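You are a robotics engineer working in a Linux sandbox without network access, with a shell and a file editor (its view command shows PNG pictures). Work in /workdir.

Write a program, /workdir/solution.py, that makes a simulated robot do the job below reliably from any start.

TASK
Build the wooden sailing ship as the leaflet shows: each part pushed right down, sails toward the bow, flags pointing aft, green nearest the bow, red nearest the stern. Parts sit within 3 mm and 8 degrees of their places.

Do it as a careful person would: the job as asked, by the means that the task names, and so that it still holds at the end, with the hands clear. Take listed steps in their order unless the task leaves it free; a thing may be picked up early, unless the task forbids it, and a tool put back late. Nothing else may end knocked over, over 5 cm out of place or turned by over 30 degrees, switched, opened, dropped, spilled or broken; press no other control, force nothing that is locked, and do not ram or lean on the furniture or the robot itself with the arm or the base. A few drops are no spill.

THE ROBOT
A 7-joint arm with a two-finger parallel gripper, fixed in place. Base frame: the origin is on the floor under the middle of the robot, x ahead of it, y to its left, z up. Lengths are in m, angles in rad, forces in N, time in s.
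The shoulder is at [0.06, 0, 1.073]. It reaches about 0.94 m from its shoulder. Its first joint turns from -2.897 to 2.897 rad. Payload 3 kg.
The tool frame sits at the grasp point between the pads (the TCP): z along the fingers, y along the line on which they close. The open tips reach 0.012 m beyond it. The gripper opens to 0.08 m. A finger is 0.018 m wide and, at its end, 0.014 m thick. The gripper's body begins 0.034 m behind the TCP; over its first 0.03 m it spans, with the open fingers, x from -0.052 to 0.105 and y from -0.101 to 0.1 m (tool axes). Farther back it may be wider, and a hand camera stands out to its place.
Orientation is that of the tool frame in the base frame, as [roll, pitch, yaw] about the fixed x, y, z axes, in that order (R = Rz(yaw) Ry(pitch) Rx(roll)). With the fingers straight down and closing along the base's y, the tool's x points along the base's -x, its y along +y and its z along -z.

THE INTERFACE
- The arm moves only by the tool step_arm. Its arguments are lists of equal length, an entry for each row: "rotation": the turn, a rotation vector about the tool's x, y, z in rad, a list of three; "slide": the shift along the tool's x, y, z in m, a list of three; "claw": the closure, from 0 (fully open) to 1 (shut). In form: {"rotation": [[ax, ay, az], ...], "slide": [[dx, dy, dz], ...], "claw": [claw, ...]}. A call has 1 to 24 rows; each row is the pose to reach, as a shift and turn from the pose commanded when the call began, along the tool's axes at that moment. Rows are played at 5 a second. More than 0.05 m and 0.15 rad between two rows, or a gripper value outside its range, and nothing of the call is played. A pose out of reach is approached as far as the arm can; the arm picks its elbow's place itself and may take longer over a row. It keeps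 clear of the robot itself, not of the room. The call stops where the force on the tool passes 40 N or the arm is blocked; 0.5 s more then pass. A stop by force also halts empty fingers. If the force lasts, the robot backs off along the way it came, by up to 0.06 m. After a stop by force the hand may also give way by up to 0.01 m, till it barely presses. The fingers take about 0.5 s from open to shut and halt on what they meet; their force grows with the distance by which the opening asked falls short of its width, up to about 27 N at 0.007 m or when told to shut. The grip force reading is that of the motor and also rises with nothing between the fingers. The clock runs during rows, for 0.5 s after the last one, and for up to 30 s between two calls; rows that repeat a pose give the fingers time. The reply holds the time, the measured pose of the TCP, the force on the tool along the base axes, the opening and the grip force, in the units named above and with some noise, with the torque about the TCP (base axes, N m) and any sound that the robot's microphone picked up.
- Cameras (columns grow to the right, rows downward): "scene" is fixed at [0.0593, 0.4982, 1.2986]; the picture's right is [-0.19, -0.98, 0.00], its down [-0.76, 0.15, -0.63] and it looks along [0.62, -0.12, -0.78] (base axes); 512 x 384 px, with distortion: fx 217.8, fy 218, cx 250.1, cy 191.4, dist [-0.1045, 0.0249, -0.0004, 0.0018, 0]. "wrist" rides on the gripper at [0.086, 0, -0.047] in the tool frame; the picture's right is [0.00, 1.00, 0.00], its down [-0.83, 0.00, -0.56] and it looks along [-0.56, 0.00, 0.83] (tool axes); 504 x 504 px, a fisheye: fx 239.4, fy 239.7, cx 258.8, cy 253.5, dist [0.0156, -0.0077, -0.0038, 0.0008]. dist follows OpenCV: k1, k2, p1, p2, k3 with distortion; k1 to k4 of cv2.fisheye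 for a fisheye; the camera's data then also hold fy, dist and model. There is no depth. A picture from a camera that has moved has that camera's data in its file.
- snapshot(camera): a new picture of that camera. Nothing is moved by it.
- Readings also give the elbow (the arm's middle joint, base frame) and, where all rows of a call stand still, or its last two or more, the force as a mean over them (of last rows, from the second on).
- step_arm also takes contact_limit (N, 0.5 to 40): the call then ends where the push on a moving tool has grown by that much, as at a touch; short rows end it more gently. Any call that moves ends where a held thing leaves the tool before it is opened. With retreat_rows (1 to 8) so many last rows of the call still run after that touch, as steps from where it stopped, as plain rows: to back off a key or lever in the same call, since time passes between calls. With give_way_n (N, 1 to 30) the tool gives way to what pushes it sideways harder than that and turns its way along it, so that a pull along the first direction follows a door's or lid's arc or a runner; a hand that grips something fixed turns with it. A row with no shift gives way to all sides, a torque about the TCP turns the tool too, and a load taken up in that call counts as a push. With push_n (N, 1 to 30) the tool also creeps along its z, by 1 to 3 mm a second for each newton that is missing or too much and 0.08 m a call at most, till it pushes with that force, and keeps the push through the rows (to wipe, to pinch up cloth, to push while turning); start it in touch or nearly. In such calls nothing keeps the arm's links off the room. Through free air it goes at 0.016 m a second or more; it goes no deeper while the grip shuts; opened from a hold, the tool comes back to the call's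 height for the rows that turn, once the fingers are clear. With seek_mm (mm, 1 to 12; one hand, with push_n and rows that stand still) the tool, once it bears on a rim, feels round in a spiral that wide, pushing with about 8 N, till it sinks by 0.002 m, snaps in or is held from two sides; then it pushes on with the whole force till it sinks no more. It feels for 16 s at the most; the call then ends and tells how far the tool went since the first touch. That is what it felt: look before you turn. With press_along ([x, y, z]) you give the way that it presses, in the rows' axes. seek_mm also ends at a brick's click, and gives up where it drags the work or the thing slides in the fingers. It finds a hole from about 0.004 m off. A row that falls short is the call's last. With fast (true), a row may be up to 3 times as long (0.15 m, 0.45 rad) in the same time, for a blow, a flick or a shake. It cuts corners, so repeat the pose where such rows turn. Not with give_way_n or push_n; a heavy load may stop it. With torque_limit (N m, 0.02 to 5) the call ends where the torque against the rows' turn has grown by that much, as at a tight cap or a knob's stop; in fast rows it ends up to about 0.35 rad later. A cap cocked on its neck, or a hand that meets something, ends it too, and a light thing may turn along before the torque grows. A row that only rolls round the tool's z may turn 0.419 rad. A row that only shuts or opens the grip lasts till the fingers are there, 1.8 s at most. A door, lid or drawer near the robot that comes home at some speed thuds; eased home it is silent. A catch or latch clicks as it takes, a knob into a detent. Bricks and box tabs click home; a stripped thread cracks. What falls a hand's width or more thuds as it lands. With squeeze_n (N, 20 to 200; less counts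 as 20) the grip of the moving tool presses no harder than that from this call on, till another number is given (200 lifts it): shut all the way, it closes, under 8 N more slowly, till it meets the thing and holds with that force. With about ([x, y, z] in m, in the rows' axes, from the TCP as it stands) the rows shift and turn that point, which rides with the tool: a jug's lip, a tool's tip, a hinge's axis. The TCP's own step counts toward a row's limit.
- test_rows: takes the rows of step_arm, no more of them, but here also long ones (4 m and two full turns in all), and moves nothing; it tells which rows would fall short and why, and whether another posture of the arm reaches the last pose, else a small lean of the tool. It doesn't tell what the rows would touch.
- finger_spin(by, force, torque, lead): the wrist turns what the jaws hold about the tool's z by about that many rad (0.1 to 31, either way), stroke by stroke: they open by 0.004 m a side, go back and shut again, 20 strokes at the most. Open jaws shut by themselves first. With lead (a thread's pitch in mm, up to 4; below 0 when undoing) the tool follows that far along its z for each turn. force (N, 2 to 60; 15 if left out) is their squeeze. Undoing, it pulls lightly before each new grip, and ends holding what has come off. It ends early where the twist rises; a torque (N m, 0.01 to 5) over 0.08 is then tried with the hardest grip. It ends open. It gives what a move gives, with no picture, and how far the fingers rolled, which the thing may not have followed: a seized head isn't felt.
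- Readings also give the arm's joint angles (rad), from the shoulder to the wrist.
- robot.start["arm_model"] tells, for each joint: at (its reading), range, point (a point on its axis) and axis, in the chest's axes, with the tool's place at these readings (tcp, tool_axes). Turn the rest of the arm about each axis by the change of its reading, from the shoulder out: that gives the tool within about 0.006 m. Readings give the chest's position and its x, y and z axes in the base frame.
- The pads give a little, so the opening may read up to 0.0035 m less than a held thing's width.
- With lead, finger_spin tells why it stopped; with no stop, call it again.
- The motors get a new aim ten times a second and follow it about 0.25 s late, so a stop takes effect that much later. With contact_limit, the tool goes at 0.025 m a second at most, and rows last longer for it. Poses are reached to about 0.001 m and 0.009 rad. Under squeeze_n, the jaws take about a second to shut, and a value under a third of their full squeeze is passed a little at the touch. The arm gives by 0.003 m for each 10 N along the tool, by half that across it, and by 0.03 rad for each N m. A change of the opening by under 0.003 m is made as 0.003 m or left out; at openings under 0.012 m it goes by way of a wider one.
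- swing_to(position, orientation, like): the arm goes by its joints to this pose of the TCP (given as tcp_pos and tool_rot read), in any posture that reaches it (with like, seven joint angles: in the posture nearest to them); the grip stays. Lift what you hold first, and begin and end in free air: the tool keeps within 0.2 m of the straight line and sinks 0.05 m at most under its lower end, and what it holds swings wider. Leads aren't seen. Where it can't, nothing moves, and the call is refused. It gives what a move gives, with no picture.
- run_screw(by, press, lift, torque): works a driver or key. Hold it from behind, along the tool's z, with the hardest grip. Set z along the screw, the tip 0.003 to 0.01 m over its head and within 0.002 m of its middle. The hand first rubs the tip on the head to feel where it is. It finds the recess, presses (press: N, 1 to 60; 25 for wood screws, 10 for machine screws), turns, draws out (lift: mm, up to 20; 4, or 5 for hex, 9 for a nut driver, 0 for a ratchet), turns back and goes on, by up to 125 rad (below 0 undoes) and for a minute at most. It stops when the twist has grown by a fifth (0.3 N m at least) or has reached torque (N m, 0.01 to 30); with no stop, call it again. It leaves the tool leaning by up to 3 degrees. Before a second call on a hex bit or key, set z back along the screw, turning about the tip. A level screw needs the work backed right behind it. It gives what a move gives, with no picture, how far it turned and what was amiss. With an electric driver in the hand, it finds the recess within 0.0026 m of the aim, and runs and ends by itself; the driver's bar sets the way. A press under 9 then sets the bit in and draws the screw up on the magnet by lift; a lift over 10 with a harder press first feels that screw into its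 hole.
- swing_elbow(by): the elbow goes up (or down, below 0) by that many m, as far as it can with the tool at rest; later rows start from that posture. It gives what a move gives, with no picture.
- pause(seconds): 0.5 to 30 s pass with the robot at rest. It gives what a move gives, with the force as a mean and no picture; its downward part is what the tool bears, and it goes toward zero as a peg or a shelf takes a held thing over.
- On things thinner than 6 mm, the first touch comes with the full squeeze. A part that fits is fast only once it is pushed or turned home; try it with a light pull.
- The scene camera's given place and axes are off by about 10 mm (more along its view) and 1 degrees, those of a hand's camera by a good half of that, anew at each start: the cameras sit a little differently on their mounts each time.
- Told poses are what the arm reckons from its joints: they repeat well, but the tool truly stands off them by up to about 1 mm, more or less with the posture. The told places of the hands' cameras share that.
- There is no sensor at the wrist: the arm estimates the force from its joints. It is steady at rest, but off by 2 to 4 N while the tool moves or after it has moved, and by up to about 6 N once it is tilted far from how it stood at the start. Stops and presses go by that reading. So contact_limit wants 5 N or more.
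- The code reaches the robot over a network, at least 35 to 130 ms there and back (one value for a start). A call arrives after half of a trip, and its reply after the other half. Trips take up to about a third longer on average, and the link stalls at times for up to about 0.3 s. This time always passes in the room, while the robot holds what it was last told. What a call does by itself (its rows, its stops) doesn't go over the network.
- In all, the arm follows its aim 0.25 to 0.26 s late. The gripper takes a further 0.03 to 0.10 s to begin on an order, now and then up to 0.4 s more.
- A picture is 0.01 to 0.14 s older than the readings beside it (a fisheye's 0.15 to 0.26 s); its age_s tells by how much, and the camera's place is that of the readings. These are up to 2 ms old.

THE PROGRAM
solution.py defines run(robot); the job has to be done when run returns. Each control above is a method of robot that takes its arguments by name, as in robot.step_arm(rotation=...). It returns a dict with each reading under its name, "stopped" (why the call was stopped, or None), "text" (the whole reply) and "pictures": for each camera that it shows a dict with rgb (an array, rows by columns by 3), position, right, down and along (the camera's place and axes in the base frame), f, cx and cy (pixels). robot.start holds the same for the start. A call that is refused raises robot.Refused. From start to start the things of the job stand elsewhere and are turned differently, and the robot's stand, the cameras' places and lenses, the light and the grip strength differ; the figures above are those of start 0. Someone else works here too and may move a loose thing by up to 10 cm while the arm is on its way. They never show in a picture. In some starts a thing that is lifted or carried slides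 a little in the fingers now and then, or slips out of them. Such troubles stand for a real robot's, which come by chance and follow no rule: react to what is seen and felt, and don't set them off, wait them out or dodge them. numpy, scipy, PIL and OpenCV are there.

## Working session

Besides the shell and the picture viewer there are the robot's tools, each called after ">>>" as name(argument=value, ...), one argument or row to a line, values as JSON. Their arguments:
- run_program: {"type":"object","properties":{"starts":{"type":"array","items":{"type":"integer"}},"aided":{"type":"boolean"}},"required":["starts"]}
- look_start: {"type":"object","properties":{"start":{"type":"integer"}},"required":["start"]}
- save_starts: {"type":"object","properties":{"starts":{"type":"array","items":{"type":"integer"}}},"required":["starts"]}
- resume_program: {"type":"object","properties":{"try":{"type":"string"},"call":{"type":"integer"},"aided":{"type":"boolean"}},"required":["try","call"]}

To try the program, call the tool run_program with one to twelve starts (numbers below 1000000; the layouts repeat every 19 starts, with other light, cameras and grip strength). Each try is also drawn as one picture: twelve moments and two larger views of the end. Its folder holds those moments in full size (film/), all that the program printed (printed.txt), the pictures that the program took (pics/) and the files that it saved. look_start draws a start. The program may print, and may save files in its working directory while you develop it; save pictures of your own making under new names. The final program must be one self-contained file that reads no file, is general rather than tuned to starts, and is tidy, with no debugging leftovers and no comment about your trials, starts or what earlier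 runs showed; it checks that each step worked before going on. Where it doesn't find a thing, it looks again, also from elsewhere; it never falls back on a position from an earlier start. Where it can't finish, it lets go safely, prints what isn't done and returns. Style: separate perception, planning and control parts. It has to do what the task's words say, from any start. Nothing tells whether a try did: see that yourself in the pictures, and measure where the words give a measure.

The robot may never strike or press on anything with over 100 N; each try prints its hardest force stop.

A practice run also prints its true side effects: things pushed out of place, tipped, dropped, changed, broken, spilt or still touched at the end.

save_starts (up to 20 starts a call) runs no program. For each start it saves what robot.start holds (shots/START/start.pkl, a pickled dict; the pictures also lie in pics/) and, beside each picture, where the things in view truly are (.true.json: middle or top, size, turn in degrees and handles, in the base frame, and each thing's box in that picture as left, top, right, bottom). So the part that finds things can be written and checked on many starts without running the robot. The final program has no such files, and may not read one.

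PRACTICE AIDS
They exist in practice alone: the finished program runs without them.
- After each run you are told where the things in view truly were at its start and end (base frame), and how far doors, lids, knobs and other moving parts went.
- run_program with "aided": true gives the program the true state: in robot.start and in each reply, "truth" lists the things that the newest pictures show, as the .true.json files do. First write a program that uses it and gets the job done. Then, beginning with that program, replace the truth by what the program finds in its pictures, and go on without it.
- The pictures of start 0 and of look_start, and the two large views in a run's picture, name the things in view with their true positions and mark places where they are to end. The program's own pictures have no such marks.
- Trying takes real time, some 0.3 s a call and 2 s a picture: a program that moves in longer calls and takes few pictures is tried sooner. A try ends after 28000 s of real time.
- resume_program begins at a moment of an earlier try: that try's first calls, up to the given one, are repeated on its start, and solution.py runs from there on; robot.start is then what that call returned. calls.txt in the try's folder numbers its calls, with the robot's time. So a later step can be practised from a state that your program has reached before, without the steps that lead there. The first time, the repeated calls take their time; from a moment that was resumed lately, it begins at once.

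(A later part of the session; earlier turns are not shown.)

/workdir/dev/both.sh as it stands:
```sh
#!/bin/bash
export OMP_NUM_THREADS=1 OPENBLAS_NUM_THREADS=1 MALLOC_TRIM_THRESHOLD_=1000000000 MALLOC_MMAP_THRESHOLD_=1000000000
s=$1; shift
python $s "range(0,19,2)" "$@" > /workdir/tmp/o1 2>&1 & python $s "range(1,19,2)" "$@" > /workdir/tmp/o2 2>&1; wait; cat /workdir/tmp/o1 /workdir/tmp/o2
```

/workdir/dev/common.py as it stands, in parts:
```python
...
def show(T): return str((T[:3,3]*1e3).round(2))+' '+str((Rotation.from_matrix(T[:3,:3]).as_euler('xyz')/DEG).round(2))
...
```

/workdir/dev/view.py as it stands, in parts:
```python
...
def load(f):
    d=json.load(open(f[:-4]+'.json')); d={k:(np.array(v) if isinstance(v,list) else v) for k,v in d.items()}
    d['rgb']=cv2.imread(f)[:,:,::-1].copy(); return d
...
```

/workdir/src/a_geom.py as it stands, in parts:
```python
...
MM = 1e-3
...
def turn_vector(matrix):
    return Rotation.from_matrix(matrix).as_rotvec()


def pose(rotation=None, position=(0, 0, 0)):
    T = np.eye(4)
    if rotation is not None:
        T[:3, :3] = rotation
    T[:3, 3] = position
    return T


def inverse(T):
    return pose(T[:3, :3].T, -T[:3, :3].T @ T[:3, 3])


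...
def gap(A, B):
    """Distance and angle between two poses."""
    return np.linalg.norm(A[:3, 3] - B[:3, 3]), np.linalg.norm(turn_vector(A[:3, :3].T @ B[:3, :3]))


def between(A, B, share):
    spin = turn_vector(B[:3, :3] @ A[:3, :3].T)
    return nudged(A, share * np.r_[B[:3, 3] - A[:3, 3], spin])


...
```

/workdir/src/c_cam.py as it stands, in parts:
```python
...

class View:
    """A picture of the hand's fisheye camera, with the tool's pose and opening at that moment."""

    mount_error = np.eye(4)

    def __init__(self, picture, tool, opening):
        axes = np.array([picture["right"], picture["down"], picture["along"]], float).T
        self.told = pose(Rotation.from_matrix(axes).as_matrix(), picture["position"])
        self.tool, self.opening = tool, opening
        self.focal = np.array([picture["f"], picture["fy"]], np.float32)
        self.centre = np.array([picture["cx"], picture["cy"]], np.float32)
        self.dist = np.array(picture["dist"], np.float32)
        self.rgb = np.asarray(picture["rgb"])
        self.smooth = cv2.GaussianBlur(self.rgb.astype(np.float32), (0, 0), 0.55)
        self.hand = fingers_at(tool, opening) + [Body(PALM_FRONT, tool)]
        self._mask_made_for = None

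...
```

```bash
cd /workdir && (nohup bash dev/both.sh dev/t_plan.py > tmp/plan_all.txt 2>&1 &) ; cat > src/j_arm.py <<'E'


# =============================================================================
# Control: the arm
# =============================================================================

class Trouble(Exception):
    """Something did not go as planned."""


class Arm:
    """Moves the tool. Rows count from the commanded pose, which is therefore kept track of as aim."""

    FULL_OPENING = 0.08
    FAST, STEADY, SLOW = 0.045, 0.02, 0.005  # lengths of rows

    def __init__(self, robot):
        self.robot = robot
        self.read(robot.start)
        self.aim, self.closure = self.tool, 1 - min(self.opening / self.FULL_OPENING, 1)
        self.mount = inverse(self.tool) @ camera_pose(robot.start["pictures"]["wrist"])
        self.loaded = False

    def read(self, reply):
        self.tool = pose(Rotation.from_euler("xyz", reply["tool_rot"]).as_matrix(), reply["tcp_pos"])
        self.joints, self.opening = np.array(reply["joint angles"]), reply["gripper_width"]
        self.reply = reply  #DBG

    def play(self, poses, **options):
        """Goes through the poses; tells whether it came to the last one without being stopped."""
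        for first in range(0, len(poses), 20):
            some = np.array(poses[first:first + 20])
            rows = inverse(self.aim) @ some
            reply = self.robot.step_arm(rotation=turn_vector(rows[:, :3, :3]).tolist(), slide=rows[:, :3, 3].tolist(),
                                        claw=[self.closure] * len(rows), **options)
            self.read(reply)
            sound(reply)  #DBG
            if reply["stopped"]:
                if "as much as was asked" not in reply["stopped"]: log("STOP", reply["stopped"], show(self.tool))  #DBG
                self.aim = self.tool
            else:
                self.aim = some[-1]
            if self.loaded and self.opening < 1.5 * MM:
                self.loaded = False
                raise Trouble("the part slipped out of the fingers")
            if reply["stopped"]:
                return False
        return True

    def rows(self, poses, step):
        """Evenly spaced rows from the commanded pose through these poses."""
        poses = [self.aim, *poses]
        times = np.cumsum([0] + [max(apart / step, angle / 0.135) + 1e-6 for apart, angle in map(gap, poses, poses[1:])])
        places = np.interp(np.linspace(0, times[-1], int(times[-1]) + 2)[1:], times, np.arange(len(poses)))
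        return [between(poses[k], poses[k + 1], place - k) for place in places for k in [min(int(place), len(poses) - 2)]]

    def follow(self, *legs):
        """Moves through free air along legs, each a list of poses and a length of rows, and comes to rest after each."""
        for poses, step in legs:
            if not self.play(self.rows(poses, step) + [poses[-1]] * (2 if step > self.STEADY else 1)):
                raise Trouble("the arm was stopped on its way")
            apart, angle = gap(self.aim, self.tool)
            if apart > 3 * MM or angle > 0.025:
                log("SHORT", round(apart, 4), round(angle, 3), self.joints)  #DBG
                self.aim = self.tool
            if apart > 10 * MM or angle > 0.08:
                raise Trouble("the arm fell short")

    def corrected(self, goal):
        """The pose to command so that the tool truly comes to a goal nearby."""
        return goal @ inverse(self.tool) @ self.aim

    def move(self, goal, step=STEADY):
        self.follow(([self.corrected(goal)], step))

    def feel(self, goal, force):
        """Moves straight to the goal, but stops where it meets this force; tells whether it came there."""
        return self.play(self.rows([self.corrected(goal)], self.SLOW), contact_limit=force)

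    def open(self, width):
        self.loaded, self.closure = False, 1 - min(width / self.FULL_OPENING, 1)
        self.play([self.aim] * 2)

    def shut(self):
        self.closure = 1.0
        self.play([self.aim] * 3)

    def raise_elbow(self):
        self.read(self.robot.swing_elbow(by=0.2))
        self.aim = self.tool

    def look(self):
        reply = self.robot.snapshot(camera="wrist")
        picture = reply["pictures"]["wrist"]
        self.tool = camera_pose(picture) @ inverse(self.mount)
        keep(self, reply)  #DBG
        return View(picture, self.tool, self.opening)
E
python - <<'E'
s=open('/workdir/src/c_cam.py').read()
s=s.replace('''class View:
    """A picture''','''def camera_pose(picture):
    axes = np.array([picture["right"], picture["down"], picture["along"]], float).T
    return pose(Rotation.from_matrix(axes).as_matrix(), picture["position"])


class View:
    """A picture''')
s=s.replace('''        axes = np.array([picture["right"], picture["down"], picture["along"]], float).T
        self.told = pose(Rotation.from_matrix(axes).as_matrix(), picture["position"])
        self.tool, self.opening = tool, opening
''','''        self.told, self.tool, self.opening = camera_pose(picture), tool, opening
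''')
open('/workdir/src/c_cam.py','w').write(s)
E
cat dev/t_find.py; python - <<'E'
import pickle,numpy as np
d=pickle.load(open('/workdir/runs/011_start19/views.pkl','rb'))
for t in d['views'][12]['truth'][:20]: print(t)
print(d['start']['pictures']['scene'].keys())
E
```

```text
import sys; sys.path.insert(0,'/workdir/dev')
from data import *
for k in eval(sys.argv[1]):
    V,h,b,L=room(k); S=tagged(V,'survey')+tagged(V,'calib'); T=truths(V); t=time.time()
    vol=volume_of(k,V,h,b,L); t1=time.time()-t
    rng=np.random.default_rng(int(sys.argv[2]) if len(sys.argv)>2 else 0); LOG=[]
    F=find_things(vol,{x:x.count for x in RACKS+PARTS},S,[h,L],rng,lambda l,t,a:LOG.append((l,t,a)))
    miss=[x.name for x in RACKS+PARTS if sum(f.kind is x for f in F)<x.count]
    bad=[x['name'] for x in T if x['name']!='ship hull' and not any(np.linalg.norm(f.middle-x['centre'])<0.005 and f.kind.name in x['name'] for f in F)]
    late=['%.2f:%s %.2f'%(l,t.kind.name,t.merit) for l,t,a in LOG if a and l<0.475]
    false=max([(round(float(t.merit),2),t.kind.name) for l,t,a in LOG if all(overlap(t,f)<0.12 for f in F)]+[(0,'')])
    print(k,'t %.0f %.0f'%(t1,time.time()-t),'MISS',miss,'BAD',bad,'late',late,'min %.2f'%min(f.merit for f in F),flush=True)
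    pickle.dump([(f.kind.name,f.pose,f.merit) for f in F],open(f'/workdir/tmp/found_{k}.pkl','wb'))
    pickle.dump(find_clutter(vol,F+[h,L]),open(f'/workdir/tmp/clutter_{k}.pkl','wb'))
{'name': 'ship hull', 'centre': [0.642, 0.427, 0.791], 'size': [0.443, 0.094, 0.101], 'yaw': -41.0, 'tilt': 0, 'foot_top_z': [0.74, 0.841]}
{'name': 'ship cabin', 'centre': [0.364, 0.34, 0.759], 'size': [0.06, 0.058, 0.038], 'yaw': 2.0, 'tilt': 0, 'foot_top_z': [0.74, 0.778]}
{'name': 'ship helm', 'centre': [0.425, 0.28, 0.759], 'size': [0.016, 0.024, 0.038], 'yaw': -10.0, 'tilt': 0, 'foot_top_z': [0.74, 0.777]}
{'name': 'lifeboat', 'centre': [0.599, 0.156, 0.748], 'size': [0.058, 0.022, 0.017], 'yaw': 35.0, 'tilt': 0, 'foot_top_z': [0.74, 0.757]}
{'name': 'model cannon', 'centre': [0.268, 0.394, 0.751], 'size': [0.016, 0.032, 0.022], 'yaw': 77.0, 'tilt': 0, 'foot_top_z': [0.74, 0.762]}
{'name': 'model cannon', 'centre': [0.716, -0.062, 0.751], 'size': [0.016, 0.032, 0.022], 'yaw': 5.0, 'tilt': 0, 'foot_top_z': [0.74, 0.762]}
{'name': 'short mast', 'centre': [0.446, 0.719, 0.803], 'size': [0.016, 0.016, 0.112], 'yaw': -63.0, 'tilt': 0, 'foot_top_z': [0.747, 0.859]}
{'name': 'large sail', 'centre': [0.235, 0.64, 0.784], 'size': [0.041, 0.128, 0.053], 'yaw': -35.0, 'tilt': 0, 'foot_top_z': [0.758, 0.811]}
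{'name': 'topmast', 'centre': [0.475, 0.234, 0.783], 'size': [0.028, 0.028, 0.087], 'yaw': -21.0, 'tilt': 0, 'foot_top_z': [0.74, 0.827]}
{'name': 'small sail', 'centre': [0.587, 0.169, 0.756], 'size': [0.041, 0.096, 0.043], 'yaw': 80.0, 'tilt': 20, 'foot_top_z': [0.729, 0.783]}
{'name': 'red flag', 'centre': [0.614, 0.308, 0.758], 'size': [0.034, 0.015, 0.036], 'yaw': -151.0, 'tilt': 0, 'foot_top_z': [0.74, 0.776]}
{'name': 'long mast', 'centre': [0.424, 0.764, 0.813], 'size': [0.016, 0.016, 0.132], 'yaw': -63.0, 'tilt': 0, 'foot_top_z': [0.747, 0.879]}
{'name': 'large sail', 'centre': [0.28, 0.609, 0.784], 'size': [0.041, 0.128, 0.053], 'yaw': -35.0, 'tilt': 0, 'foot_top_z': [0.758, 0.811]}
{'name': 'topmast', 'centre': [0.796, 0.197, 0.783], 'size': [0.028, 0.028, 0.087], 'yaw': 24.0, 'tilt': 0, 'foot_top_z': [0.74, 0.827]}
{'name': 'small sail', 'centre': [0.716, 0.06, 0.779], 'size': [0.041, 0.096, 0.043], 'yaw': -45.0, 'tilt': 0, 'foot_top_z': [0.758, 0.801]}
{'name': 'yellow flag', 'centre': [0.428, 0.418, 0.758], 'size': [0.034, 0.015, 0.036], 'yaw': 174.0, 'tilt': 0, 'foot_top_z': [0.74, 0.776]}
dict_keys(['position', 'right', 'down', 'along', 'f', 'cx', 'cy', 'fy', 'dist', 'model', 'age_s', 'rgb'])
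```

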